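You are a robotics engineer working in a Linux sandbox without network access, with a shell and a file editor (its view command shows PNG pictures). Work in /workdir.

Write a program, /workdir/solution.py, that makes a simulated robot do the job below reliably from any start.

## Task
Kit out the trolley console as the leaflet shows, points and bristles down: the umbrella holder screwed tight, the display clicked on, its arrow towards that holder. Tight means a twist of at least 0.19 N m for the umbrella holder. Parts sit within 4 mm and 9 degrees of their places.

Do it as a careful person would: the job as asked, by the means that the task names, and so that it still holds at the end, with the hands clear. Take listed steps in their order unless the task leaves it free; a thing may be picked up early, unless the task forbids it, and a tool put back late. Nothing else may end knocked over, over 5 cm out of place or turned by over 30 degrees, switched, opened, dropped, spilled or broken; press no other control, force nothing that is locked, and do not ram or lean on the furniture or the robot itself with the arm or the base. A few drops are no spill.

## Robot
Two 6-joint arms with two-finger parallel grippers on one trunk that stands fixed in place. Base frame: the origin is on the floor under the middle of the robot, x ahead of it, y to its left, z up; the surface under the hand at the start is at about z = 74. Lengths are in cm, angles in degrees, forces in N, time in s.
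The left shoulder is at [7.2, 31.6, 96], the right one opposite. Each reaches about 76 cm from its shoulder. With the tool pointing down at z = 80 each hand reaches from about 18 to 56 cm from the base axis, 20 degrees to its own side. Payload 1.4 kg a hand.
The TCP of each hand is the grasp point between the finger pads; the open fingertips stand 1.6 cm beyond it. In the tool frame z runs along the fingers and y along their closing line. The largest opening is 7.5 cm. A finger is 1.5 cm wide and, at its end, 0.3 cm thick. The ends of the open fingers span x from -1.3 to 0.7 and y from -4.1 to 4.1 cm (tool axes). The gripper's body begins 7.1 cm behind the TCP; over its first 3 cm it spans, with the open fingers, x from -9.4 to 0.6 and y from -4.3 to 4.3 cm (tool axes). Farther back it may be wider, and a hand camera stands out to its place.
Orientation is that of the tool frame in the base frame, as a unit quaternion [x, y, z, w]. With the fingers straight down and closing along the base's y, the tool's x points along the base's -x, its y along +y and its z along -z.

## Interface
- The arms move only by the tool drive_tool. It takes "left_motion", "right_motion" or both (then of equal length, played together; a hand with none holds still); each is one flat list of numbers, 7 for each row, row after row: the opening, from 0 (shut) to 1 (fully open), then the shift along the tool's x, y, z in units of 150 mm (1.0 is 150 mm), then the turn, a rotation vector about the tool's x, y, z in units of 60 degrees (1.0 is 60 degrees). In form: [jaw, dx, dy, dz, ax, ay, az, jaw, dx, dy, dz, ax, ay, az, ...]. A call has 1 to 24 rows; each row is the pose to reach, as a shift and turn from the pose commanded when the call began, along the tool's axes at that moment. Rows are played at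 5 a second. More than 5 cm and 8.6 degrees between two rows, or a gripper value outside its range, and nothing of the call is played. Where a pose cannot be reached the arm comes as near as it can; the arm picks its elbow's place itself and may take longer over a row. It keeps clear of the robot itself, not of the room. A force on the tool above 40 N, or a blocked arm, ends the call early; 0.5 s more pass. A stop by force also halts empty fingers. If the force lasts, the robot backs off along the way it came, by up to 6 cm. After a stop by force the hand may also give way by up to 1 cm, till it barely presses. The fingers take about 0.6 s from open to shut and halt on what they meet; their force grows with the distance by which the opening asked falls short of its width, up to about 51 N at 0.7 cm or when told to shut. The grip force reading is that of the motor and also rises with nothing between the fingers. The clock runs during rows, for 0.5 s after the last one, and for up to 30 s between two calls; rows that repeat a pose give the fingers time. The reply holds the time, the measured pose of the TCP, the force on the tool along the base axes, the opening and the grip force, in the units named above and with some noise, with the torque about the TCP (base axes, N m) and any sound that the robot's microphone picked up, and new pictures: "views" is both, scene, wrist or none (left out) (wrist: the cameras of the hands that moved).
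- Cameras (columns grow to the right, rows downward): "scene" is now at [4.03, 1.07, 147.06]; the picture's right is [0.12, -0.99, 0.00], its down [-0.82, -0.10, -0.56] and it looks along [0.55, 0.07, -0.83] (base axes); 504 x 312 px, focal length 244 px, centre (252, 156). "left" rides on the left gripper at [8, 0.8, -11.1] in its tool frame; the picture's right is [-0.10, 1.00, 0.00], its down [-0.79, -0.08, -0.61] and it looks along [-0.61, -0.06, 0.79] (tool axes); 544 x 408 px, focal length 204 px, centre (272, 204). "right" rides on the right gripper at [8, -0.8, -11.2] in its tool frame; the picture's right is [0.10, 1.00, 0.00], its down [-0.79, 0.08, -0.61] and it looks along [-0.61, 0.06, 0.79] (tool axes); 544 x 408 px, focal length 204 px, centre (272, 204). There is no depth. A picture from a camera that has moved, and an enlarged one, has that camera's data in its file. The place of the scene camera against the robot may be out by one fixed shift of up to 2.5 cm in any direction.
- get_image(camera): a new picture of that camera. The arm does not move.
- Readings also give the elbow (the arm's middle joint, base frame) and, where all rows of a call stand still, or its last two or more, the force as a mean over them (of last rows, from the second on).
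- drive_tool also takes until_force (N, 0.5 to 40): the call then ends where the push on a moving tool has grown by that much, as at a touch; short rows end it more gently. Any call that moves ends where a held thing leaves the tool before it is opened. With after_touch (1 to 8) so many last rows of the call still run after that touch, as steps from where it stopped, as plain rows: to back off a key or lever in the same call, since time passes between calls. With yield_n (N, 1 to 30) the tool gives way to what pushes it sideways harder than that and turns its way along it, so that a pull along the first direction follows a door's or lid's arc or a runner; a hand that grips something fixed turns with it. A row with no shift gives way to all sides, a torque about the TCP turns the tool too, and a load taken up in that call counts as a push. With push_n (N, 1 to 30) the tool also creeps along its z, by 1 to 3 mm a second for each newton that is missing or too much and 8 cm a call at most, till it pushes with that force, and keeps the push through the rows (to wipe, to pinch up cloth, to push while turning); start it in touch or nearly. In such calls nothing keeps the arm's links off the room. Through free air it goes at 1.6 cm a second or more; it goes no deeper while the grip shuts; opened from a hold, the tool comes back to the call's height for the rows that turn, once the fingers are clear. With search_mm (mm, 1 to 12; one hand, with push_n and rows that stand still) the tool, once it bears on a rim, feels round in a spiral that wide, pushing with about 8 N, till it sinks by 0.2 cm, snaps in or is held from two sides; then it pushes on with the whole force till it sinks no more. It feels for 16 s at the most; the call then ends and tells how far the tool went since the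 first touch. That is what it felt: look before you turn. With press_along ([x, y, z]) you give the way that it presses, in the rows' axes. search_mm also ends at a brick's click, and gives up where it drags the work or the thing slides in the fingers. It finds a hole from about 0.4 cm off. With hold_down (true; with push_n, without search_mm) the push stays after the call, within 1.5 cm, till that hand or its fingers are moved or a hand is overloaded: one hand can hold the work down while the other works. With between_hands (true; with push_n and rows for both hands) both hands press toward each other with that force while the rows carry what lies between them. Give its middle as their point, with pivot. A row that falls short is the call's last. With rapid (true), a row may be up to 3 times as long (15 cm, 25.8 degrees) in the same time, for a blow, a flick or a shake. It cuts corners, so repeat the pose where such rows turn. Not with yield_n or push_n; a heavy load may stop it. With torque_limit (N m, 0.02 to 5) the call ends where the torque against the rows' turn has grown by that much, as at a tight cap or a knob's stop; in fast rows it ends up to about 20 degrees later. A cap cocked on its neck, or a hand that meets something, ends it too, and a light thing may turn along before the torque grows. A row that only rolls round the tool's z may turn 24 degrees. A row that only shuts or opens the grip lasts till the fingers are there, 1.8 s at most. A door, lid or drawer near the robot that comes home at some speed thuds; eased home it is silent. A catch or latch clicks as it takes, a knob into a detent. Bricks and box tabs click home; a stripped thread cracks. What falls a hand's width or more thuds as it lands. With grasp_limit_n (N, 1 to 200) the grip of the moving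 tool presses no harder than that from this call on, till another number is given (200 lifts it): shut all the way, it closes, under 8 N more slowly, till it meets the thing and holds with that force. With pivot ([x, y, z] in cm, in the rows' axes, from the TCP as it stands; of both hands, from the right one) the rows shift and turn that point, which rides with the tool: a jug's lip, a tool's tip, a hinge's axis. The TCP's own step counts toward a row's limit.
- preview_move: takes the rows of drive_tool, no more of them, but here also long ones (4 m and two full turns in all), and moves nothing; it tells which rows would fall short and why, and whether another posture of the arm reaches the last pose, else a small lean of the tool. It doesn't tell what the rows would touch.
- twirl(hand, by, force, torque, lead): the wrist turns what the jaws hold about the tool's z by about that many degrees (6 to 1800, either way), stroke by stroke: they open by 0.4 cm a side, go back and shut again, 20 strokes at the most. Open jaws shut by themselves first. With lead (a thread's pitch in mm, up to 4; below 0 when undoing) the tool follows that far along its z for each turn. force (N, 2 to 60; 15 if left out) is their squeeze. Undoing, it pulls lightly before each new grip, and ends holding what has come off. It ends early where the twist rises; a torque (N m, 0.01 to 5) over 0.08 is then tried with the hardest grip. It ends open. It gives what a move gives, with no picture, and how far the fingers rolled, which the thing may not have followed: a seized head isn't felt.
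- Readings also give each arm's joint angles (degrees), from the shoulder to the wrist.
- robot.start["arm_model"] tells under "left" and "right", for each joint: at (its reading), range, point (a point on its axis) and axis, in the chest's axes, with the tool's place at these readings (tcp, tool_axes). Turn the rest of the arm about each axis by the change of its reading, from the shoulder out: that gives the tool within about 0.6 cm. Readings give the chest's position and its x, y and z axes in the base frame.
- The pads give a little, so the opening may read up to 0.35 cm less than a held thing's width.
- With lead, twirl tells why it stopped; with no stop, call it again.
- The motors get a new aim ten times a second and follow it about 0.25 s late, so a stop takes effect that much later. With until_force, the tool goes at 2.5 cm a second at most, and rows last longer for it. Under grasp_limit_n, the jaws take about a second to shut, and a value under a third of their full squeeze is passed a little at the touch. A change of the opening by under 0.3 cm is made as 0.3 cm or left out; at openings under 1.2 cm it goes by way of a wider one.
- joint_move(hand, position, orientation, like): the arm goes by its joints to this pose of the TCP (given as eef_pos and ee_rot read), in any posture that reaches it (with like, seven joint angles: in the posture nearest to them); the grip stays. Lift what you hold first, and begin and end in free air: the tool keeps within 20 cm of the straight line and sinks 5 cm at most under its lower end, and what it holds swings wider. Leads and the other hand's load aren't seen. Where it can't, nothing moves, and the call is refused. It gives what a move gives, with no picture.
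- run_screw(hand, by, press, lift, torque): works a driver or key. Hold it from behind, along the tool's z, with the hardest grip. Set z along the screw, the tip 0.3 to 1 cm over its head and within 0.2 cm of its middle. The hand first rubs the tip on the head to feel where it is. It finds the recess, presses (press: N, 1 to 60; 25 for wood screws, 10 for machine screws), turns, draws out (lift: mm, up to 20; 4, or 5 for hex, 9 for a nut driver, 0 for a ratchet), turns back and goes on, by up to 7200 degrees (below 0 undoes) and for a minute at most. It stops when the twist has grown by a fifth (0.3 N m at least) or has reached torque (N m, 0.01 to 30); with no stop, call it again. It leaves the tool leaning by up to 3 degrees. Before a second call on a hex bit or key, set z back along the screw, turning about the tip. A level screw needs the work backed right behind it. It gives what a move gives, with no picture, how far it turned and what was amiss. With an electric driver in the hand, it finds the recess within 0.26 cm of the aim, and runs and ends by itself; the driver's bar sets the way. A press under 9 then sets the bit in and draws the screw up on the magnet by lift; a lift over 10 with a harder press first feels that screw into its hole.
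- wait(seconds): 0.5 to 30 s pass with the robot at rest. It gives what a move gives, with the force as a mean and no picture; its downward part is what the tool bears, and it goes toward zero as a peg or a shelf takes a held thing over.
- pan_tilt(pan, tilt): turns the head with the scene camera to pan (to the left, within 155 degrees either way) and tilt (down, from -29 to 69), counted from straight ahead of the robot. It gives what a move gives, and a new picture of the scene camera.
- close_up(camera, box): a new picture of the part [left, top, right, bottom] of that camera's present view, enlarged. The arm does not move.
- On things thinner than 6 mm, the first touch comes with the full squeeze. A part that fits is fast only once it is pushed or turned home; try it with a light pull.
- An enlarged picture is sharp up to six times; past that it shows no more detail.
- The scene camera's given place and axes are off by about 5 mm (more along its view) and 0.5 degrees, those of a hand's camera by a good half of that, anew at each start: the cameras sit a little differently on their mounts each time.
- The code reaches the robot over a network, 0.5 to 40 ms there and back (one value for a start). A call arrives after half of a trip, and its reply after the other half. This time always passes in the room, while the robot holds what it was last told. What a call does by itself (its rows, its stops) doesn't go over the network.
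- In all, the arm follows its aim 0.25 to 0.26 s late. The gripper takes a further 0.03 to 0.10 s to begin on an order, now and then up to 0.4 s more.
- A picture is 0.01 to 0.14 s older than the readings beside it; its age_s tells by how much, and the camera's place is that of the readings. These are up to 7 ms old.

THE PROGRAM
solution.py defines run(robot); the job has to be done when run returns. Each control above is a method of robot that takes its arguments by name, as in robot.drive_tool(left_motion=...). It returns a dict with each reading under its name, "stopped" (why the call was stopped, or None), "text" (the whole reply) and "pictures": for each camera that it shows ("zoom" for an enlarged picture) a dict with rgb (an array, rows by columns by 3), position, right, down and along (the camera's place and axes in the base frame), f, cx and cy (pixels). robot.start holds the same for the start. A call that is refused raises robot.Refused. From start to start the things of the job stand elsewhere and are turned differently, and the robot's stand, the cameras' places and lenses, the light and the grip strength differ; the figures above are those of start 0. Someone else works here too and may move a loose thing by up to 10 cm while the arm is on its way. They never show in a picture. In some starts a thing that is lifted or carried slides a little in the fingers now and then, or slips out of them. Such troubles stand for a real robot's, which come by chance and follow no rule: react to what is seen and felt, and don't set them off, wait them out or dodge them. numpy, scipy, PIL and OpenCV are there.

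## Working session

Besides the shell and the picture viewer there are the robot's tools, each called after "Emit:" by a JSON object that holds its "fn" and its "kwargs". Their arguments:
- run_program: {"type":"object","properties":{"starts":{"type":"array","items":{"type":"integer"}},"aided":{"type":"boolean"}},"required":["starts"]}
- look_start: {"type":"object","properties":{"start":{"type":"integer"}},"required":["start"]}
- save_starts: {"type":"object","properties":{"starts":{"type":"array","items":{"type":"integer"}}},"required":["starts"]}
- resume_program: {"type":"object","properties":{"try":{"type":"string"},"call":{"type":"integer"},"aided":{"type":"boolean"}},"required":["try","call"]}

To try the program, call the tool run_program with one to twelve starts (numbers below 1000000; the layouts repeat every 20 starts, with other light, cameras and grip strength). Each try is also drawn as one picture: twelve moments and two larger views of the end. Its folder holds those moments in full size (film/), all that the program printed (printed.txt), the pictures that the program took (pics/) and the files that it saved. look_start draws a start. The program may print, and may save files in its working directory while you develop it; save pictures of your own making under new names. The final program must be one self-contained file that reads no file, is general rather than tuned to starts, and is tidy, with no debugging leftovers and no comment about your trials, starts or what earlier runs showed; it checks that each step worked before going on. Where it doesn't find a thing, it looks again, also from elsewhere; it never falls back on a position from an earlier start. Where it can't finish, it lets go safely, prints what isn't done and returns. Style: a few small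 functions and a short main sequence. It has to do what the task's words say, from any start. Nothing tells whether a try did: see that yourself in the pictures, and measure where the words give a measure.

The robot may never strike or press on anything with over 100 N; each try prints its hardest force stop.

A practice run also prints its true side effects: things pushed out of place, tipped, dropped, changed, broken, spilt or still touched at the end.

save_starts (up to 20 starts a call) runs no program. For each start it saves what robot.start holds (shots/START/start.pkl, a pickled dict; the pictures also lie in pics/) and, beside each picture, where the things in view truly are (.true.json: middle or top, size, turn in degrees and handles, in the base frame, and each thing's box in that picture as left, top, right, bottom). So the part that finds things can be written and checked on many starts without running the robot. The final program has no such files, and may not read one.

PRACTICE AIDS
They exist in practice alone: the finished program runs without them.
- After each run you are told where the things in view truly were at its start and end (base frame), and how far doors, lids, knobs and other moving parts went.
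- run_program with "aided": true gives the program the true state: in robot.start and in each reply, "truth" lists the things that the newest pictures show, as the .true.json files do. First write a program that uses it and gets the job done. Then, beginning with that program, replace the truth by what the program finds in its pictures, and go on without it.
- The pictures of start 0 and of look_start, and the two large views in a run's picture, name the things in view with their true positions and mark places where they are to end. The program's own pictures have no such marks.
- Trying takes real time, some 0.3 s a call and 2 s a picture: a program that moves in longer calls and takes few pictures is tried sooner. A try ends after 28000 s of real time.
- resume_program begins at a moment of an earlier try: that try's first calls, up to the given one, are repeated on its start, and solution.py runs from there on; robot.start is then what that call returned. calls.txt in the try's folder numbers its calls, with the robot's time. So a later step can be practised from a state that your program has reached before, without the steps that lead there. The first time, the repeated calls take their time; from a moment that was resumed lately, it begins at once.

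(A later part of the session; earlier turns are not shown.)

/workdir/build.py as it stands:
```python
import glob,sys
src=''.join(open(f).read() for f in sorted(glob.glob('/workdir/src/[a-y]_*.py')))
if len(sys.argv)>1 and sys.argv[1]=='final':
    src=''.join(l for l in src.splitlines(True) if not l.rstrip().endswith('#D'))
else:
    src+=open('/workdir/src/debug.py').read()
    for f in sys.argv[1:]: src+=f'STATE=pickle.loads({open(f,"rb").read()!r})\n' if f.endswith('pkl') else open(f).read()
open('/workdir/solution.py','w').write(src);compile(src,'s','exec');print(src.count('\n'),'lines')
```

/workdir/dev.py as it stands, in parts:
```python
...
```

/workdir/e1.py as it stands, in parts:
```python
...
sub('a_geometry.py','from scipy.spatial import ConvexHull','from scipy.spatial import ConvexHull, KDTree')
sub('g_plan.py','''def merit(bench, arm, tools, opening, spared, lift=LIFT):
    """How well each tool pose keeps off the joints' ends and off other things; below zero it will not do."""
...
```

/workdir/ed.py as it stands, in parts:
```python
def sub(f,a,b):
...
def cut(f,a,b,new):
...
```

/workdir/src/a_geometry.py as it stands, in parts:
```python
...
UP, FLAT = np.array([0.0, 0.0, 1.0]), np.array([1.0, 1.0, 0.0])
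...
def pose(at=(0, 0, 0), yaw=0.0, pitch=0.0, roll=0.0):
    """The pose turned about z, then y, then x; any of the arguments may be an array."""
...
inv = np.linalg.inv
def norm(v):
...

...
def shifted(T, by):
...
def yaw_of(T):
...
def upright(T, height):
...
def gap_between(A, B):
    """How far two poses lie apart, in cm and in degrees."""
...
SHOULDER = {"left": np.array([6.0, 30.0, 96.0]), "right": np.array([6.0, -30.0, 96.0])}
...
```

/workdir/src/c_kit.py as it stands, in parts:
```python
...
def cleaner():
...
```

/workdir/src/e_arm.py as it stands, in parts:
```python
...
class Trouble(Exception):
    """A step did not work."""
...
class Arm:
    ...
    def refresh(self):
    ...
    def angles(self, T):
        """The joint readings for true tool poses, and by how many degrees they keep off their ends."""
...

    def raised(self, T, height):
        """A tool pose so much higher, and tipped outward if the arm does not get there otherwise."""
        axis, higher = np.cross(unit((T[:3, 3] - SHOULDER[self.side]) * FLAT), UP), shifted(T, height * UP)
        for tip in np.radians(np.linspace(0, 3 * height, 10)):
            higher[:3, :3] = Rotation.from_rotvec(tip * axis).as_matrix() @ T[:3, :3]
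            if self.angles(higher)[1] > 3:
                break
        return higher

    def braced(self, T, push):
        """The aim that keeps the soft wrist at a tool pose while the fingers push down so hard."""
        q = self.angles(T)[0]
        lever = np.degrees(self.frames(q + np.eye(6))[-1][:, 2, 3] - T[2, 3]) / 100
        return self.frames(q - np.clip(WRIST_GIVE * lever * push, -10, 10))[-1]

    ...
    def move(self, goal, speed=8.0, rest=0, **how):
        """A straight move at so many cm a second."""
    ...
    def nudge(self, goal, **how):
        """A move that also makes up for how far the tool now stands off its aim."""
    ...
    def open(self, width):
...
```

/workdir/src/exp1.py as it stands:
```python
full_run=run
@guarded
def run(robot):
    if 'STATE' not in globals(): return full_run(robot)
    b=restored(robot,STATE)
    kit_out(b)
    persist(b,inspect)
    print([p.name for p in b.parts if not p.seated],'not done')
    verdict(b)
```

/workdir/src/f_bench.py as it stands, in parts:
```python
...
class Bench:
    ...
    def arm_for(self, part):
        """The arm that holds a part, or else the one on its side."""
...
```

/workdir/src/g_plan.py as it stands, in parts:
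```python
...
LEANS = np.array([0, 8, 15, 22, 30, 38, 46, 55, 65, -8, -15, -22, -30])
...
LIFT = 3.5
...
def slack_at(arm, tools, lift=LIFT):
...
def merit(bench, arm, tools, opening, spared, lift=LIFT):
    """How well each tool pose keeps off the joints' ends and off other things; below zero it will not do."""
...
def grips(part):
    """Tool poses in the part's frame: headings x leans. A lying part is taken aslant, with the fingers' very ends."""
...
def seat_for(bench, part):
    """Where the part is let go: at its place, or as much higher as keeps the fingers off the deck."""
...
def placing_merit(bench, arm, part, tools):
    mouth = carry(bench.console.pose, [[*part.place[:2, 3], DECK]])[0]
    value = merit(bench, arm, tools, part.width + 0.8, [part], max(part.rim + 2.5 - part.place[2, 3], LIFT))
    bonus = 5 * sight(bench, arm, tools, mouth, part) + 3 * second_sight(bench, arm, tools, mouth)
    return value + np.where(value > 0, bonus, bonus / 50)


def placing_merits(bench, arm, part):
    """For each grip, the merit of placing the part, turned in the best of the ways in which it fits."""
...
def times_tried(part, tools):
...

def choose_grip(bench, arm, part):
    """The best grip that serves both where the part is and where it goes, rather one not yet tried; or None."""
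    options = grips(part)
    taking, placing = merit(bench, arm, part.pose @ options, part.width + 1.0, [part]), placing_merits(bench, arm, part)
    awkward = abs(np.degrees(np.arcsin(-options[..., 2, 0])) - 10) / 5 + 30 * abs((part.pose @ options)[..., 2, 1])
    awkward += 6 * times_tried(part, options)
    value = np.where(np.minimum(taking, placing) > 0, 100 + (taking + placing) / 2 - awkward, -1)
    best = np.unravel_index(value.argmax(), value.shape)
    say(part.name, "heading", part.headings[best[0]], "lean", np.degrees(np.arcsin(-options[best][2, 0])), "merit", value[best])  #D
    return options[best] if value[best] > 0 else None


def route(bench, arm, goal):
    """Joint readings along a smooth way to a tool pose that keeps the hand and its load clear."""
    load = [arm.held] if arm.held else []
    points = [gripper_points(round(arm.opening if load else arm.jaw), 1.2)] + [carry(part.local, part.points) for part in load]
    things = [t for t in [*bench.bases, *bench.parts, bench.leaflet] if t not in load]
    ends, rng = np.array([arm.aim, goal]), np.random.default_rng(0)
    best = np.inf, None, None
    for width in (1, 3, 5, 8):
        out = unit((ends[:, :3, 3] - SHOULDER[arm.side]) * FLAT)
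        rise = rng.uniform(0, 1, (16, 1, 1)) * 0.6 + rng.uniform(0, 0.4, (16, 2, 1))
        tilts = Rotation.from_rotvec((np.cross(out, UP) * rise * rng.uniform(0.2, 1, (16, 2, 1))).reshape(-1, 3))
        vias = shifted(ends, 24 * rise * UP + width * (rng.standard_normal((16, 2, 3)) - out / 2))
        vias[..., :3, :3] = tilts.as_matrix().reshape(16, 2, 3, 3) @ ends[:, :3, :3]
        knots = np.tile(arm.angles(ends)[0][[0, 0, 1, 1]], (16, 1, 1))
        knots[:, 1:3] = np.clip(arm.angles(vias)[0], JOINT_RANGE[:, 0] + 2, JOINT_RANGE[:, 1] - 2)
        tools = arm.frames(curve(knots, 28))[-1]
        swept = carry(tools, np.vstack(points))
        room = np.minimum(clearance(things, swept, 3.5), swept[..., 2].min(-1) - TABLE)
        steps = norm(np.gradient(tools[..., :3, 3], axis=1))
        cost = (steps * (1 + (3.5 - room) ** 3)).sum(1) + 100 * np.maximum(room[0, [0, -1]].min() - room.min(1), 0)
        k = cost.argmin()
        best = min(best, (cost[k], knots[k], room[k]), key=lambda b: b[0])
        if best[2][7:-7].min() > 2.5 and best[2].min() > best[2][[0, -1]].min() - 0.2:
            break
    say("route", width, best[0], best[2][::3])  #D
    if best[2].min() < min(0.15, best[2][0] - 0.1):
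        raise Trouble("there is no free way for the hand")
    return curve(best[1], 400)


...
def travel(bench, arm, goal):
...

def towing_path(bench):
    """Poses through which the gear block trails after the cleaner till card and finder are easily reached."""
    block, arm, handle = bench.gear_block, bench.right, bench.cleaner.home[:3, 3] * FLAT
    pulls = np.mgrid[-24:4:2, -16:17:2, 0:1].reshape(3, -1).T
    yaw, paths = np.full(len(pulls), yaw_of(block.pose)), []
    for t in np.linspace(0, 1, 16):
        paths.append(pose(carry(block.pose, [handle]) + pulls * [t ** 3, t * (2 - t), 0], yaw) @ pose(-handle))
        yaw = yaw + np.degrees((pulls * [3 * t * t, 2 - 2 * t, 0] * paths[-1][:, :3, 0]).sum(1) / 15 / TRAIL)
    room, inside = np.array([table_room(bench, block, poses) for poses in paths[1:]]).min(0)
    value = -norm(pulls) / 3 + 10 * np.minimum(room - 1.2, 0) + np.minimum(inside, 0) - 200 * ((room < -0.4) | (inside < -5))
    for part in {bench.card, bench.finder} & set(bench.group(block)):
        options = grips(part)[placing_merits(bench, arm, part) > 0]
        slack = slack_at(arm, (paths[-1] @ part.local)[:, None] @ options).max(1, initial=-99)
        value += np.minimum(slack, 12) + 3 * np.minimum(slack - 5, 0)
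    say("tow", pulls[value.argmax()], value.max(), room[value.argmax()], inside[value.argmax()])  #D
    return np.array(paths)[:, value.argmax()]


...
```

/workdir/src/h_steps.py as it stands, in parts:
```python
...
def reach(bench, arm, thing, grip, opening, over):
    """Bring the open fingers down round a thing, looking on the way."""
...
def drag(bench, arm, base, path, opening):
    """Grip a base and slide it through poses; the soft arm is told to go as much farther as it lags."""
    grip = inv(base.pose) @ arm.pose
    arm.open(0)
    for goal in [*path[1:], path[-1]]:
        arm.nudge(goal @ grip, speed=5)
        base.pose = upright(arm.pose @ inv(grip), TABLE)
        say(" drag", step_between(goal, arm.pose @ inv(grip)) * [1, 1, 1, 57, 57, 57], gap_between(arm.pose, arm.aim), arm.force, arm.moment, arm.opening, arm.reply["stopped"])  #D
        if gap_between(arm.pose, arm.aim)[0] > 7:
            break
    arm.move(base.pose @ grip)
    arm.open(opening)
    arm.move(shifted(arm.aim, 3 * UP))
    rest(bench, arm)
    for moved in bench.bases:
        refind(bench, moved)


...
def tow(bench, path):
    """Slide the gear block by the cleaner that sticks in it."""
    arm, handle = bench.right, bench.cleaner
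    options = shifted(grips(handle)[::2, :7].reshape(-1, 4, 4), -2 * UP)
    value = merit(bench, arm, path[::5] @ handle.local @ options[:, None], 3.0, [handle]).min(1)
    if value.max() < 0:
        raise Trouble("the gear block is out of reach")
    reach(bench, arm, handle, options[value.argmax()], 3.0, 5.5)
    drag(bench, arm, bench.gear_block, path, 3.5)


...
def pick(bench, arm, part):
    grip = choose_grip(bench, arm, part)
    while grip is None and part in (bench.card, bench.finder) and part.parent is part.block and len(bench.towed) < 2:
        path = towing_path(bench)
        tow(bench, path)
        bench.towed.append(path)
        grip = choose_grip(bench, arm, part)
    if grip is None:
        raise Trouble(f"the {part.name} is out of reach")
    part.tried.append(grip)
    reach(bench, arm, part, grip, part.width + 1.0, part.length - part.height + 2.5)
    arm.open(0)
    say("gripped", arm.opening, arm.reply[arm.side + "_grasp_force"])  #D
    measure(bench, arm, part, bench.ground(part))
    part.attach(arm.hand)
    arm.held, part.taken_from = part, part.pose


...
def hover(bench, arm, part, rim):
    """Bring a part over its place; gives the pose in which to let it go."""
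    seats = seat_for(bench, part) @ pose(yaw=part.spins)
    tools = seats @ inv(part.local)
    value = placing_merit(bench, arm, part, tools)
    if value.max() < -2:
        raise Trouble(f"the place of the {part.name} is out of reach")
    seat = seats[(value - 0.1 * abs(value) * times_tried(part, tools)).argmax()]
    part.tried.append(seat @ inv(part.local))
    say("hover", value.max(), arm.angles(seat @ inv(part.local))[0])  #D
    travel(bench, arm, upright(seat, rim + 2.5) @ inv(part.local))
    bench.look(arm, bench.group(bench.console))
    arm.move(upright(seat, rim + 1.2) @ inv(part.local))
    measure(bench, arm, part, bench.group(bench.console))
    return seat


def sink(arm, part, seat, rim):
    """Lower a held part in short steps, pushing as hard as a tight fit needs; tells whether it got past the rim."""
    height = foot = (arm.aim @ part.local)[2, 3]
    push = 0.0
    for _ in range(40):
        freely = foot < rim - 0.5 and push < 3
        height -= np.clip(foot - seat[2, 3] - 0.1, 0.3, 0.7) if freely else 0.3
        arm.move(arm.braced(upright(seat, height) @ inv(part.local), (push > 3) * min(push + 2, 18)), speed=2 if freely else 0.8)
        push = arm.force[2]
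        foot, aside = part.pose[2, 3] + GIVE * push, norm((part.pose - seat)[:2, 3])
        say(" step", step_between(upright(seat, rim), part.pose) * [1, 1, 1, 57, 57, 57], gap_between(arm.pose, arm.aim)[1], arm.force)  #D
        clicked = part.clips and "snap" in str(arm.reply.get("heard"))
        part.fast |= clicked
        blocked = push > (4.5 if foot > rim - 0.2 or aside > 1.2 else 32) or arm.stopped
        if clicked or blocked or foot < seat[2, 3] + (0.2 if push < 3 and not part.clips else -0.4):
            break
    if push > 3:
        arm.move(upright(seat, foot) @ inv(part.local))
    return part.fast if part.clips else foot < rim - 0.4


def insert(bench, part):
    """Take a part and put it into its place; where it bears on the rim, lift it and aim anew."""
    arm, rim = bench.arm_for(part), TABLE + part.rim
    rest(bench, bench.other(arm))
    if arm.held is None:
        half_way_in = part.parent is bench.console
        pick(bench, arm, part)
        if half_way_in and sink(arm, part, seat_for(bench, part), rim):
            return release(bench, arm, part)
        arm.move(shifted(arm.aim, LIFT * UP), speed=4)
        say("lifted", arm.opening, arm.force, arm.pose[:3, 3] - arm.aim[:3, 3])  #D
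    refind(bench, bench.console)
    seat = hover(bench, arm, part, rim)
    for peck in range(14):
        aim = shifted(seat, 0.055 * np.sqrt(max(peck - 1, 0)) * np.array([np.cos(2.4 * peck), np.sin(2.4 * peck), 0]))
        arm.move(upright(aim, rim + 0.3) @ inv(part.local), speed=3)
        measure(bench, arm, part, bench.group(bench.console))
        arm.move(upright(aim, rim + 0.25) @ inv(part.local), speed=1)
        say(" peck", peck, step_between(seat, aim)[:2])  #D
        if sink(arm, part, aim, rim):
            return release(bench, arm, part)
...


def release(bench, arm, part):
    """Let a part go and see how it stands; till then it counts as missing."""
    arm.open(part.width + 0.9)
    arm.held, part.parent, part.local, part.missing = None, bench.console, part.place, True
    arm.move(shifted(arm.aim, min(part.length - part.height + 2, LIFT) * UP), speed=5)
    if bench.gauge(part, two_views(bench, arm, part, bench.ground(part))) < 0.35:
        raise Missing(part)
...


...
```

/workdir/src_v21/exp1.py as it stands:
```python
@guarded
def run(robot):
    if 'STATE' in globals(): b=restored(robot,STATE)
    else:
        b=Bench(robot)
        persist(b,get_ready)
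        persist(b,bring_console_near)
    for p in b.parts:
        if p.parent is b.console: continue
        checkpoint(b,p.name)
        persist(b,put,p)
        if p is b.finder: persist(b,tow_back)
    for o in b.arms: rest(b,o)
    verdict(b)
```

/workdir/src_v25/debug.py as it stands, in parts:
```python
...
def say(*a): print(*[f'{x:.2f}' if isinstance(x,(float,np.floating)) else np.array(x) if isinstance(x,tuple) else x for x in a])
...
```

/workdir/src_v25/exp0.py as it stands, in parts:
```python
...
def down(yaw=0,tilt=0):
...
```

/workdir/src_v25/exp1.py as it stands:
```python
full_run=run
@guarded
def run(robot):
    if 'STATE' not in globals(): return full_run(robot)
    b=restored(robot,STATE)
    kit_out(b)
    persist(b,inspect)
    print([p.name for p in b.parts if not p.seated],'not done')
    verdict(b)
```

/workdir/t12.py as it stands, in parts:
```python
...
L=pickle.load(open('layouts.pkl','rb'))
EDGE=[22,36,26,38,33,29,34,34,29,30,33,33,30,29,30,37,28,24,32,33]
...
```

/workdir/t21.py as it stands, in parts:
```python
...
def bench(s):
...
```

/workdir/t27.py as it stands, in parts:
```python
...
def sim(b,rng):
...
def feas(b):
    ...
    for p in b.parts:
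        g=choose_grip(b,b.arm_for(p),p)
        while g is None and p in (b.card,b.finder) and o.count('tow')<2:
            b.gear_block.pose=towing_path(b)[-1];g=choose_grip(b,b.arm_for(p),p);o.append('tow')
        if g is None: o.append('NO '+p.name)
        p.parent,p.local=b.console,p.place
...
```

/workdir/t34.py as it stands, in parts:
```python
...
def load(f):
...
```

```bash
cd /workdir && cp -r src src_v36 && cat ed.py && python3 - <<'E'
from ed import *
sub('g_plan.py','max(part.rim + 2.5 - part.place[2, 3], LIFT)','max(part.rim + 1.2 - part.place[2, 3], LIFT)')
sub('h_steps.py','''    travel(bench, arm, upright(seat, rim + 2.5) @ inv(part.local))
''','''    travel(bench, arm, arm.raised(upright(seat, rim + 1.2) @ inv(part.local), 1.3))
''')
sub('g_plan.py','''def towing_path(bench):''','''def ease_of_reach(bench, arm, part):
    """How well the best grip keeps off the joints' ends where a part is taken, and off other things where it goes."""
    slack, placing = slack_at(arm, part.pose @ grips(part)), placing_merits(bench, arm, part)
    return (np.minimum(slack, 12) + 3 * np.minimum(slack - 5, 0) + np.where(placing > 0, placing / 2, -100)).max()


def towing_path(bench):''')
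cut('g_plan.py','''    value = -norm(pulls) / 3''','''    say("tow"''','''    value, start = np.full(len(pulls), -np.inf), block.pose
    for k in np.flatnonzero((room > -0.4) & (inside > -5)):
        block.pose = paths[-1][k]
        value[k] = sum(ease_of_reach(bench, arm, part) for part in (bench.card, bench.finder) if part.parent is block)
    block.pose = start
    value += 10 * np.minimum(room - 1.2, 0) + np.minimum(inside, 0) - norm(pulls) / 3
''')
sub('h_steps.py','''    if value.max() < 0:
        raise Trouble("the gear block is out of reach")''','''    if handle.parent is not bench.gear_block or value.max() < 0:
        raise Trouble("the gear block cannot be towed")''')
sub('h_steps.py','len(bench.towed) < 2','len(bench.towed) < 3')
sub('h_steps.py','''        arm.nudge(goal @ grip, speed=5)''','''        arm.nudge(shifted(goal @ grip, 0.04 * arm.force[2] * UP), speed=5)''')
sub('h_steps.py','''the soft arm is told to go as much farther as it lags."""''','''the soft arm is told to make up for its lag, and not to bear down."""''')
sub('h_steps.py','''(0.2 if push < 3 and not part.clips else -0.4)''','''(0.22 if (freely or push < 3) and not part.clips else -0.4)''')
sub('h_steps.py','''    seat = hover(bench, arm, part, rim)
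    for peck in range(14):
        aim = shifted(seat, 0.055 * np.sqrt(max(peck - 1, 0)) * np.array([np.cos(2.4 * peck), np.sin(2.4 * peck), 0]))
''','''    seat, lag = hover(bench, arm, part, rim), np.zeros(3)
    for peck in range(14):
        spiral = 0.055 * np.sqrt(max(peck - 1, 0)) * np.array([np.cos(2.4 * peck), np.sin(2.4 * peck), 0])
        aim = shifted(seat, spiral - lag)
''')
sub('h_steps.py','''            return release(bench, arm, part)
    raise Trouble(f"the {part.name} does not go in")''','''            return release(bench, arm, part)
        lag += (np.clip((part.pose - aim)[:3, 3], -0.15, 0.15) * FLAT - lag) / (peck + 1)
    raise Trouble(f"the {part.name} does not go in")''')
sub('h_steps.py','''    arm.move(shifted(arm.aim, min(part.length - part.height + 2, LIFT) * UP), speed=5)
''','''    clear = part.length - part.height + 2.2
    arm.move(shifted(arm.aim, min(clear, LIFT) * UP), speed=5)
    if clear > LIFT:
        arm.move(arm.raised(arm.aim, clear - LIFT))
''')
E
sed -n '/^def towing_path/,/^def longest/p' src/g_plan.py
cat > t36.py <<'E'
from t27 import *
import glob
ERR=[[a['errors'] for a in pickle.load(open(f,'rb'))['arms']] for d in sorted(glob.glob('runs/02[5]_*')+glob.glob('runs/036_*')) for f in sorted(glob.glob(d+'/cp*.pkl'),key=os.path.getmtime)[-1:]]
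if __name__=='__main__':
  print(len(ERR),np.std([e[1] for e in ERR],0))
  for s in eval(sys.argv[1]):
    b=bench(s%20);t=time.time();rng=np.random.default_rng(s)
    for a,e in zip(b.arms,ERR[rng.integers(len(ERR))]): a.errors=e.copy();a.refresh()
    d=rng.uniform(-1.2,1.2,3)*FLAT
    for x in b.bases+[b.leaflet]: x.pose=shifted(x.pose,d)
    b.table_edge+=d[0]+.8
    o=sim(b,rng);t=time.time()
    print(s,o[-1].split('>')[-1] if o else '',len(o),*feas(b),f'{time.time()-t:.0f}s',flush=True)
E
(python3 t36.py '[15+20*k for k in range(10)]+[3+20*k for k in range(6)]' > /tmp/o1 &  python3 t36.py '[l+20*k for l in (1,6,7,10,11,12) for k in range(3)]' > /tmp/o2; wait); cat /tmp/o1 /tmp/o2
```

```text
def sub(f,a,b):
    s=open('/workdir/src/'+f).read();assert s.count(a)==1,(f,a,s.count(a));open('/workdir/src/'+f,'w').write(s.replace(a,b))
def cut(f,a,b,new):
    s=open('/workdir/src/'+f).read();i=s.index(a);j=s.index(b,i) if b else len(s);open('/workdir/src/'+f,'w').write(s[:i]+new+s[j:])
def towing_path(bench):
    """Poses through which the gear block trails after the cleaner till card and finder are easily reached."""
    block, arm, handle = bench.gear_block, bench.right, bench.cleaner.home[:3, 3] * FLAT
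    pulls = np.mgrid[-24:4:2, -16:17:2, 0:1].reshape(3, -1).T
    yaw, paths = np.full(len(pulls), yaw_of(block.pose)), []
    for t in np.linspace(0, 1, 16):
        paths.append(pose(carry(block.pose, [handle]) + pulls * [t ** 3, t * (2 - t), 0], yaw) @ pose(-handle))
        yaw = yaw + np.degrees((pulls * [3 * t * t, 2 - 2 * t, 0] * paths[-1][:, :3, 0]).sum(1) / 15 / TRAIL)
    room, inside = np.array([table_room(bench, block, poses) for poses in paths[1:]]).min(0)
    value, start = np.full(len(pulls), -np.inf), block.pose
    for k in np.flatnonzero((room > -0.4) & (inside > -5)):
        block.pose = paths[-1][k]
        value[k] = sum(ease_of_reach(bench, arm, part) for part in (bench.card, bench.finder) if part.parent is block)
    block.pose = start
    value += 10 * np.minimum(room - 1.2, 0) + np.minimum(inside, 0) - norm(pulls) / 3
    say("tow", pulls[value.argmax()], value.max(), room[value.argmax()], inside[value.argmax()])  #D
    return np.array(paths)[:, value.argmax()]


def longest_stroke(bench, arm, part):
24 [0.39 0.33 0.78 3.31 1.62 1.59 0.48 0.63 0.08 0.08 0.08 0.07 0.01 0.   0.  ]
15 (48,-3,-94) 1 tow 3s
35 (48,-3,-95) 1 tow 3s
55 (49,-3,-96) 1 tow 3s
75 (47,-3,-94) 1 tow 2s
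95 (49,-3,-95) 1 tow 2s
115 (48,-3,-95) 1 tow 2s
135 (47,-4,-95) 1 tow 2s
155 (48,-3,-94) 1 tow NO blue chip 3s
175 (48,-4,-94) 1 tow 3s
195 (47,-3,-95) 1 tow 3s
3 (48,-4,-95) 1 tow 2s
23 (48,-6,-94) 1 tow tow NO score card 2s
43 (48,-5,-95) 1 tow tow NO score card 2s
63 (50,-6,-95) 1 tow tow NO score card NO blue chip 2s
83 (48,-4,-96) 1 tow 2s
103 (48,-6,-96) 1 tow 2s
24 [0.39 0.33 0.78 3.31 1.62 1.59 0.48 0.63 0.08 0.08 0.08 0.07 0.01 0.   0.  ]
1 (48,-3,-94) 1 tow 2s
21 (47,-1,-96) 1 tow 2s
41 (48,-3,-96) 1 tow 2s
6 (45,-3,-94) 2 tow 3s
26 (44,-3,-94) 2 tow 4s
46 (44,-3,-95) 2 tow 3s
7 (46,-3,-95) 2 tow 3s
27 (44,-3,-94) 1 tow 3s
47 (45,-3,-96) 1 tow 3s
10 (43,-3,-94) 1 tow 3s
30 (44,-3,-93) 1 tow 3s
50 (45,-3,-94) 1 tow 3s
11 (42,-1,-95) 1 tow 2s
31 (41,-2,-95) 1 tow 2s
51 (42,0,-93) 1 tow 2s
12 (41,-12,-97) 1 tow 3s
32 (40,-12,-94) 1 tow 3s
52 (41,-11,-95) 1 tow 3s
```

```bash
cd /workdir && python3 - <<'E'
from t21 import *
import glob
R=collections.defaultdict(list)
for d in sorted(glob.glob('runs/0[123]*_*')):
    f=sorted(glob.glob(d+'/cp*.pkl'),key=os.path.getmtime)[:1]
    if not f: continue
    try: st=pickle.load(open(f[0],'rb'))
    except Exception: continue
    s=int(d.split('start')[1].split('_')[0]);C=st['things'][0][0];T=st['things'][2][0]
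    if 'edge' in st: R[s%20].append((s,round(float(st['edge']-EDGE[s%20]),1),*np.round(T[:2,3]-L[s%20][2][:2,3],1).tolist(),'|',*np.round(C[:2,3]).tolist()))
for k in (1,3,15,6,7): print(k,sorted(set(R[k])))
a=np.array([r[1:4] for v in R.values() for r in set(v)]);print(np.median(a,0),np.percentile(a,[5,95],axis=0))
E
cat > t37.py <<'E'
from t36 import *
def setup(s):
    b=bench(s%20);rng=np.random.default_rng(s)
    for a,e in zip(b.arms,ERR[rng.integers(len(ERR))]): a.errors=e.copy();a.refresh()
    d=rng.uniform(-1.2,1.2,3)*FLAT
    for x in b.bases+[b.leaflet]: x.pose=shifted(x.pose,d)
    b.table_edge+=d[0]+.8
    sim(b,rng);return b
if __name__=='__main__':
 for s in eval(sys.argv[1]):
  b=setup(s);print(s,b.table_edge,b.console.pose[:2,3],b.right.errors[:6],b.left.errors[:6])
  for p in b.parts:
    a=b.arm_for(p)
    if p is b.card:
        dev.say=print;b.gear_block.pose=towing_path(b)[-1];dev.say=lambda *a:0;print(b.gear_block.pose[:2,3],yaw_of(b.gear_block.pose))
    if choose_grip(b,a,p) is None:
        print(p.name,LEANS);print('place',placing_merits(b,a,p).round());print('slack',slack_at(a,seat_for(b,p)@grips(p),4).round());print('take',slack_at(a,p.pose@grips(p)).round())
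    p.parent,p.local=b.console,p.place
E
python3 t37.py '[23,155]'
```

```text
1 [(21, -4.3, -1.5, -1.4, '|', 41.0, -3.0), (41, -2.7, 0.1, 0.6, '|', 43.0, -2.0)]
3 [(23, -0.1, -0.4, 0.2, '|', 48.0, -4.0), (23, 0.1, -0.4, 0.2, '|', 49.0, -6.0), (43, 0.3, -0.3, -0.9, '|', 49.0, -6.0), (43, 0.3, -0.2, -0.9, '|', 48.0, -6.0), (63, -0.8, -1.4, -0.6, '|', 47.0, -5.0)]
15 [(35, 1.2, -0.5, 1.1, '|', 48.0, -3.0), (35, 1.2, -0.5, 1.1, '|', 51.0, 0.0), (55, 1.8, 0.7, -0.7, '|', 49.0, -3.0)]
6 [(26, -1.3, -0.2, -1.4, '|', 42.0, -4.0), (46, 0.0, 0.6, -0.4, '|', 44.0, -3.0), (66, -0.7, 0.4, -0.9, '|', 44.0, -3.0)]
7 [(27, -0.2, 0.6, -0.1, '|', 43.0, -3.0), (47, -0.8, -0.4, -0.2, '|', 44.0, -3.0)]
[-0.05 -0.1   0.05] [[-2.63 -0.86 -1.13]
 [ 3.13  0.83  1.03]]
23 39.13949973010775 [48.49 -6.07] [-0.23 -0.11  0.59 -1.16 -0.59 -5.38] [-0.69  0.01  0.22 -0.53 -1.63 -0.68]
tow [-10  10   0] -15.640673385986116 -0.21259013098668866 -4.965139442727214
[ 47.13 -29.24] -96.22306627968234
score card [  0   8  15  22  30  38  46  55  65  -8 -15 -22 -30]
place [[ -19.  -32.  -45.  -62.  -82. -103. -125. -152. -181.   -1.   -1.   -1.   -1.]
 [ -53.  -39.  -28.  -17.   27.   23.   23.   -1.   -1.  -67.  -79.  -95. -114.]]
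slack [[ -18.  -30.  -44.  -60.  -80. -101. -123. -150. -179.    1.    2.    4.    5.]
 [ -51.  -37.  -26.  -15.   11.   24.   33.   28.   18.  -65.  -77.  -93. -112.]]
take [[  5.   4.   2.  -2. -13. -17. -26. -40. -62.   5.   3.  -0. -12.]
 [ -6.  -0.   1.  -0.  -5. -13. -17. -29. -48. -13. -15. -19. -23.]]
155 38.59340885950663 [47.73 -3.47] [ 0.02  0.94 -2.27  6.36  1.33 -2.31] [ 0.39  0.04  0.18 -2.85  0.04 -0.89]
tow [-16   4   0] 45.143651464930045 1.5655525294983192 -4.587487142132332
[ 46.64 -28.44] -93.98659053509944
blue chip [  0   8  15  22  30  38  46  55  65  -8 -15 -22 -30]
place [[ -6. -13.  27.  27.  27.  26.  28.  25.  -1.  -4.  -2.  -1.  -1.]
 [ -6. -13.  27.  27.  27.  26.  28.  25.  -1.  -4.  -2.  -1.  -1.]]
slack [[ -35.  -19.    9.   25.   37.   46.   40.   32.   23.  -53.  -69.  -88. -111.]
 [  -4.  -12.  -30.  -49.  -73.  -97. -122. -151. -182.   -2.   -1.    0.    1.]]
take [[-12.  -7.  -5. -11. -12. -16. -20. -31. -52. -14. -17. -21. -26.]
 [ -5.  -5. -11. -13. -16. -20. -27. -41. -65. -11. -13. -16. -20.]]
```

```bash
cd /workdir && python3 - <<'E'
from ed import *
cut('g_plan.py','def ease_of_reach','def towing_path','''def reach_margin(bench, arm, part):
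    """By how many degrees the joints keep off their ends when a part is taken by a grip that has room at its place."""
    placing = placing_merits(bench, arm, part)
    return np.where(placing > 0, np.minimum(slack_at(arm, part.pose @ grips(part)), placing / 2), -99).max()


''')
sub('g_plan.py','''        value[k] = sum(ease_of_reach(bench, arm, part) for part in (bench.card, bench.finder) if part.parent is block)
''','''        margins = np.array([reach_margin(bench, arm, part) for part in (bench.card, bench.finder) if part.parent is block])
        value[k] = (margins + 3 * np.minimum(margins - 5, 0)).sum()
''')
sub('g_plan.py','''    taking, placing = merit(bench, arm, part.pose @ options, part.width + 1.0, [part]), placing_merits(bench, arm, part)
''','''    lifting_straight, tipping = (merit(bench, arm, part.pose @ options, part.width + 1.0, [part], lift) for lift in (LIFT, 0))
    taking, placing = np.maximum(lifting_straight, tipping / 4), placing_merits(bench, arm, part)
''')
cut('h_steps.py','''    grip = choose_grip(bench, arm, part)
    while grip''','''    if grip is None:
        raise''','''    towable = part in (bench.card, bench.finder) and part.parent is bench.cleaner.parent is part.block
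    if towable and len(bench.towed) < 3 and reach_margin(bench, arm, part) < 2:
        path = towing_path(bench)
        tow(bench, path)
        bench.towed.append(path)
    grip = choose_grip(bench, arm, part)
''')
sub('h_steps.py','''        arm.move(shifted(arm.aim, LIFT * UP), speed=4)''','''        arm.move(arm.raised(arm.aim, LIFT), speed=4)''')
s=open('t27.py').read()
i=s.index("        g=choose_grip(b,b.arm_for(p),p)\n");j=s.index("        if g is None: o.append")
s=s[:i]+'''        a=b.arm_for(p)
        for k in range(3):
            if p in (b.card,b.finder) and o.count('tow')<3 and reach_margin(b,a,p)<2:
                b.gear_block.pose=towing_path(b)[-1]@pose(np.random.normal(0,.25,3)*FLAT,np.random.normal(0,1.5));o.append('tow')
            g=choose_grip(b,a,p)
            if g is not None: break
        if g is not None and slack_at(a,p.pose@g)<2: o.append(f'({p.name} {slack_at(a,p.pose@g):.0f} {slack_at(a,p.pose@g,0):.0f} tip {gap_between(p.pose@g,a.raised(p.pose@g,LIFT))[1]:.0f})')
'''+s[j:]
open('t27.py','w').write(s)
E
(python3 t36.py '[15+20*k for k in range(5,25)]' > /tmp/o1 &  python3 t36.py '[3+20*k for k in range(20)]' > /tmp/o2; wait); cat /tmp/o1 /tmp/o2
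```

```text
24 [0.39 0.33 0.78 3.31 1.62 1.59 0.48 0.63 0.08 0.08 0.08 0.07 0.01 0.   0.  ]
115 (48,-3,-95) 1 tow 3s
135 (47,-4,-95) 1 tow 3s
155 (48,-3,-94) 1 tow (blue chip -5 8 tip 1) 3s
175 (48,-4,-94) 1 tow 3s
195 (47,-3,-95) 1 tow 3s
215 (47,-3,-97) 1 tow 3s
235 (46,-3,-95) 1 tow 4s
255 (48,-3,-97) 1 tow (score card 2 10 tip 1) 3s
275 (48,-3,-95) 1 tow 3s
295 (46,-3,-96) 1 tow 3s
315 (49,-4,-98) 1 tow 3s
335 (47,-3,-95) 1 tow (score card -10 5 tip 2) 2s
355 (48,-3,-95) 1 tow 3s
375 (49,-3,-92) 1 tow (score card -3 7 tip 2) 4s
395 (48,-3,-94) 1 tow 3s
415 (48,-3,-95) 1 tow 3s
435 (48,-3,-93) 1 tow 2s
455 (49,-3,-95) 1 tow (blue chip -8 7 tip 1) 2s
475 (49,-3,-94) 1 tow 2s
495 (49,-3,-94) 1 tow 2s
24 [0.39 0.33 0.78 3.31 1.62 1.59 0.48 0.63 0.08 0.08 0.08 0.07 0.01 0.   0.  ]
3 (48,-4,-95) 1 tow 3s
23 (48,-6,-94) 1 tow (score card 0 10 tip 1) 2s
43 (48,-5,-95) 1 tow tow tow NO score card 3s
63 (50,-6,-95) 1 tow tow tow NO score card (blue chip -4 8 tip 1) 2s
83 (48,-4,-96) 1 tow 3s
103 (48,-6,-96) 1 tow 3s
123 (48,-6,-94) 1 tow (score card -3 6 tip 2) 2s
143 (50,-6,-93) 1 tow tow tow NO score card 3s
163 (48,-5,-94) 1 tow 2s
183 (49,-4,-93) 1 tow 3s
203 (49,-6,-96) 1 tow (score card -12 5 tip 2) 2s
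223 (49,-5,-95) 1 tow (score card -2 7 tip 2) 2s
243 (50,-5,-95) 1 tow tow tow NO score card 3s
263 (48,-6,-95) 1 tow (blue chip 2 10 tip 1) 2s
283 (48,-6,-96) 1 tow tow tow NO score card 4s
303 (49,-4,-96) 1 tow 3s
323 (49,-5,-95) 1 tow tow tow 3s
343 (48,-6,-95) 1 tow 2s
363 (50,-6,-97) 1 tow (blue chip -11 6 tip 1) 2s
383 (50,-4,-97) 1 tow (score card -10 6 tip 2) 3s
```

```bash
cd /workdir && python3 - <<'E'
from ed import *
cut('e_arm.py','    def raised(','    def braced(','''    def tipped(self, T, degrees):
        """Tool poses with the fingers tipped outward, which spares the arm some reach."""
        out = T[..., :3, 3] - SHOULDER[self.side]
        frame = pose(T[..., :3, 3], np.degrees(np.arctan2(out[..., 1], out[..., 0])))
        return frame @ pose(pitch=-degrees) @ inv(frame) @ T

    def raised(self, T, height):
        """A tool pose so much higher, and tipped outward if the arm does not get there otherwise."""
        options = self.tipped(shifted(T, height * UP), np.linspace(0, 3 * height, 10))
        return next((option for option in options if self.angles(option)[1] > 3), options[-1])

''')
cut('g_plan.py','def choose_grip','def route','''def choose_grip(bench, arm, part):
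    """The best grip that serves both where the part is and where it goes; rather an untried one, and rather untipped."""
    options, placing = grips(part), placing_merits(bench, arm, part)
    awkward = abs(np.degrees(np.arcsin(-options[..., 2, 0])) - 10) / 5 + 30 * abs((part.pose @ options)[..., 2, 1])
    awkward += 6 * times_tried(part, options)
    for tip, lift in (0, LIFT), (0, 0), (2, 0), (4, 0):
        tools = arm.tipped(part.pose @ options, tip)
        taking = merit(bench, arm, tools, part.width + 1.0, [part], lift)
        value = np.where(np.minimum(taking, placing) > 0, 100 + (taking + placing) / 2 - awkward, -1)
        best = np.unravel_index(value.argmax(), value.shape)
        say(part.name, "heading", part.headings[best[0]], "lean", np.degrees(np.arcsin(-options[best][2, 0])), "merit", value[best], tip, lift)  #D
        if value[best] > 0:
            return inv(part.pose) @ tools[best]
    raise Trouble(f"the {part.name} is out of reach")


''')
sub('h_steps.py','''    if grip is None:
        raise Trouble(f"the {part.name} is out of reach")
''','')
s=open('t27.py').read()
s=s.replace('''            g=choose_grip(b,a,p)
''','''            try: g=choose_grip(b,a,p)
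            except Trouble: g=None
''').replace("and slack_at(a,p.pose@g)<2: o.append(f'({p.name} ","and (slack_at(a,p.pose@g)<2 or abs(g[2,1])>.01): o.append(f'({p.name} r{57*g[2,1]:.0f} ")
open('t27.py','w').write(s)
E
(python3 t36.py '[43,63,143,243,283,323]+[3+20*k for k in range(20,32)]' > /tmp/o1 &  python3 t36.py '[3+20*k for k in range(32,50)]' > /tmp/o2; wait); cat /tmp/o1 /tmp/o2 | grep -v 'tow [0-9]s'
```

```text
24 [0.39 0.33 0.78 3.31 1.62 1.59 0.48 0.63 0.08 0.08 0.08 0.07 0.01 0.   0.  ]
43 (48,-5,-95) 1 tow (score card r-4 -8 3 tip 3) 2s
63 (50,-6,-95) 1 tow (score card r-4 -12 7 tip 2) (blue chip r0 -4 8 tip 1) 2s
143 (50,-6,-93) 1 tow (score card r-4 -13 3 tip 2) 2s
243 (50,-5,-95) 1 tow (score card r-4 -1 8 tip 1) 3s
283 (48,-6,-96) 1 tow (score card r-2 -14 2 tip 4) 3s
323 (49,-5,-95) 1 tow (score card r-4 -2 8 tip 1) 2s
423 (49,-5,-94) 1 tow tow tow NO score card 3s
443 (49,-5,-96) 1 tow (score card r0 1 10 tip 1) 2s
483 (48,-6,-95) 1 tow (score card r0 2 10 tip 1) 2s
523 (50,-6,-94) 1 tow (score card r-4 -0 9 tip 1) 2s
563 (50,-5,-95) 1 tow (score card r-2 -4 7 tip 2) 2s
583 (48,-6,-94) 1 tow (score card r0 -1 8 tip 1) 2s
603 (48,-6,-95) 1 tow tow tow NO score card 2s
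623 (50,-4,-94) 1 tow (blue chip r-2 -10 6 tip 1) (red chip r2 -5 8 tip 1) 1s
24 [0.39 0.33 0.78 3.31 1.62 1.59 0.48 0.63 0.08 0.08 0.08 0.07 0.01 0.   0.  ]
643 (48,-4,-96) 1 tow (score card r-4 -3 6 tip 2) 3s
763 (49,-6,-95) 1 tow (score card r0 2 10 tip 1) 2s
783 (49,-6,-93) 1 tow (score card r0 -0 9 tip 1) 2s
803 (49,-6,-95) 1 tow (score card r0 -0 12 tip 1) (blue chip r-2 6 13 tip 0) 2s
823 (50,-6,-96) 1 tow tow tow NO score card 3s
883 (50,-5,-96) 1 tow (score card r-4 -1 8 tip 1) 2s
903 (49,-4,-94) 1 tow (blue chip r-2 -3 8 tip 1) (red chip r0 -11 3 tip 2) 3s
923 (50,-6,-95) 1 tow (score card r0 -12 6 tip 2) (blue chip r-4 -11 4 tip 1) (red chip r2 -6 7 tip 1) 3s
963 (50,-5,-96) 1 tow (blue chip r0 -3 8 tip 1) 2s
983 (49,-6,-96) 1 tow (score card r0 1 10 tip 1) 3s
```

```bash
cd /workdir && sed -i 's/    if choose_grip(b,a,p) is None:/    try: choose_grip(b,a,p)\n    except Trouble:/' t37.py && (python3 t37.py '[423,603]' >/tmp/o1 & python3 t37.py '[823,43]' > /tmp/o2; wait); cat /tmp/o1 /tmp/o2 | sed 's/  */ /g'
```

```text
423 38.91295872732598 [49.27 -4.72] [-0.16 0.04 1.31 -7.33 0.1 2.53] [-0.59 -0.02 0.43 1.82 -2.45 0.67]
tow [-10 8 0] -187.79909510851667 1.0674946046036489 -4.517403974815572
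[ 46.96 -28.83] -93.57547245618568
score card [ 0 8 15 22 30 38 46 55 65 -8 -15 -22 -30]
place [[ -39. -54. -70. -86. -107. -128. -151. -179. -210. -28. -18. -1. -1.]
 [ -79. -65. -53. -42. -30. -19. 23. -1. -1. -94. -110. -126. -146.]]
slack [[ -38. -52. -68. -85. -105. -127. -150. -177. -208. -26. -17. 3. 12.]
 [ -77. -63. -51. -40. -28. -17. 7. 21. 18. -92. -108. -124. -144.]]
take [[-20. -20. -20. -21. -23. -29. -36. -48. -69. -22. -24. -26. -30.]
 [-26. -26. -26. -27. -30. -36. -44. -57. -78. -27. -29. -32. -36.]]
603 38.51318579510031 [48.32 -5.97] [-0.14 -0.07 0.95 -5.32 1.19 -2.28] [-0.22 -0.09 0.73 1.02 0.08 -1.99]
tow [-10 10 0] -114.2932322151535 -0.09170025382857006 -4.965139442727207
[ 46.51 -29.12] -96.22306627968234
823 39.74878716914901 [50.01 -6.14] [-0.23 -0.11 0.59 -1.16 -0.59 -5.38] [-0.69 0.01 0.22 -0.53 -1.63 -0.68]
tow [-10 8 0] -110.43533581781037 0.6837581789714289 -4.517403974815565
[ 47.8 -30.06] -93.57547245618568
43 37.70506077673359 [48.05 -5.43] [-0.16 0.04 1.31 -7.33 0.1 2.53] [-0.59 -0.02 0.43 1.82 -2.45 0.67]
tow [-10 10 0] -103.11695817537037 0.8258410929622482 -4.965139442727207
[ 45.7 -29.5] -96.22306627968234
```

```bash
cd /workdir && (timeout 560 python3 t36.py 'range(1000,1020)' > /tmp/o1 &  timeout 560 python3 t36.py 'range(1020,1040)' > /tmp/o2; wait); paste /tmp/o1 /tmp/o2 | tail -20; python3 build.py src/exp1.py
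```

```text
1000 (37,2,-102) 1 tow 3s	1020 (38,2,-94) 1 tow 3s
1001 (46,-3,-96) 1 tow 2s	1021 (46,-1,-96) 1 tow 2s
1002 (41,0,-97) 1 2s	1022 (41,0,-95) 1 2s
1003 (49,-6,-94) 1 tow (score card r-2 -2 8 tip 2) 2s	1023 (50,-4,-95) 1 tow (score card r0 -0 9 tip 1) 2s
1004 (43,-6,-95) 1 1s	1024 (43,-5,-96) 1 1s
1005 (41,-3,-93) 1 (blue chip r-2 3 12 tip 1) (red chip r-2 -3 8 tip 1) 1s	1025 (40,-3,-95) 1 (blue chip r-2 3 12 tip 0) (red chip r-0 -11 3 tip 1) 1s
1006 (45,-3,-95) 2 tow 3s	1026 (45,-3,-96) 2 tow 3s
1007 (45,-2,-93) 2 tow 3s	1027 (45,-3,-97) 1 tow 4s
1008 (41,-1,-95) 1 1s	1028 (41,0,-94) 1 2s
1009 (40,-3,-94) 2 tow 2s	1029 (42,-3,-96) 2 2s
1010 (43,-3,-93) 1 tow 3s	1030 (43,-4,-94) 1 tow 4s
1011 (43,-3,-92) 1 tow 3s	1031 (43,-2,-96) 1 tow 3s
1012 (42,-11,-95) 1 tow 3s	1032 (41,-11,-94) 1 tow 4s
1013 (41,-3,-93) 1 tow 2s	1033 (41,-3,-95) 1 2s
1014 (41,-9,-95) 1 1s	1034 (39,-11,-87) 1 1s
1015 (48,-3,-98) 1 tow 3s	1035 (48,-3,-96) 1 tow 3s
1016 (42,3,-100) 1 tow 3s	1036 (44,3,-94) 1 tow 3s
1017 (41,-3,-94) 1 2s	1037 (41,-3,-97) 1 2s
1018 (43,-4,-94) 2 tow 3s	1038 (42,-3,-94) 2 2s
1019 (44,-3,-95) 1 tow 2s	1039 (44,-3,-95) 1 tow 3s
1650 lines
```

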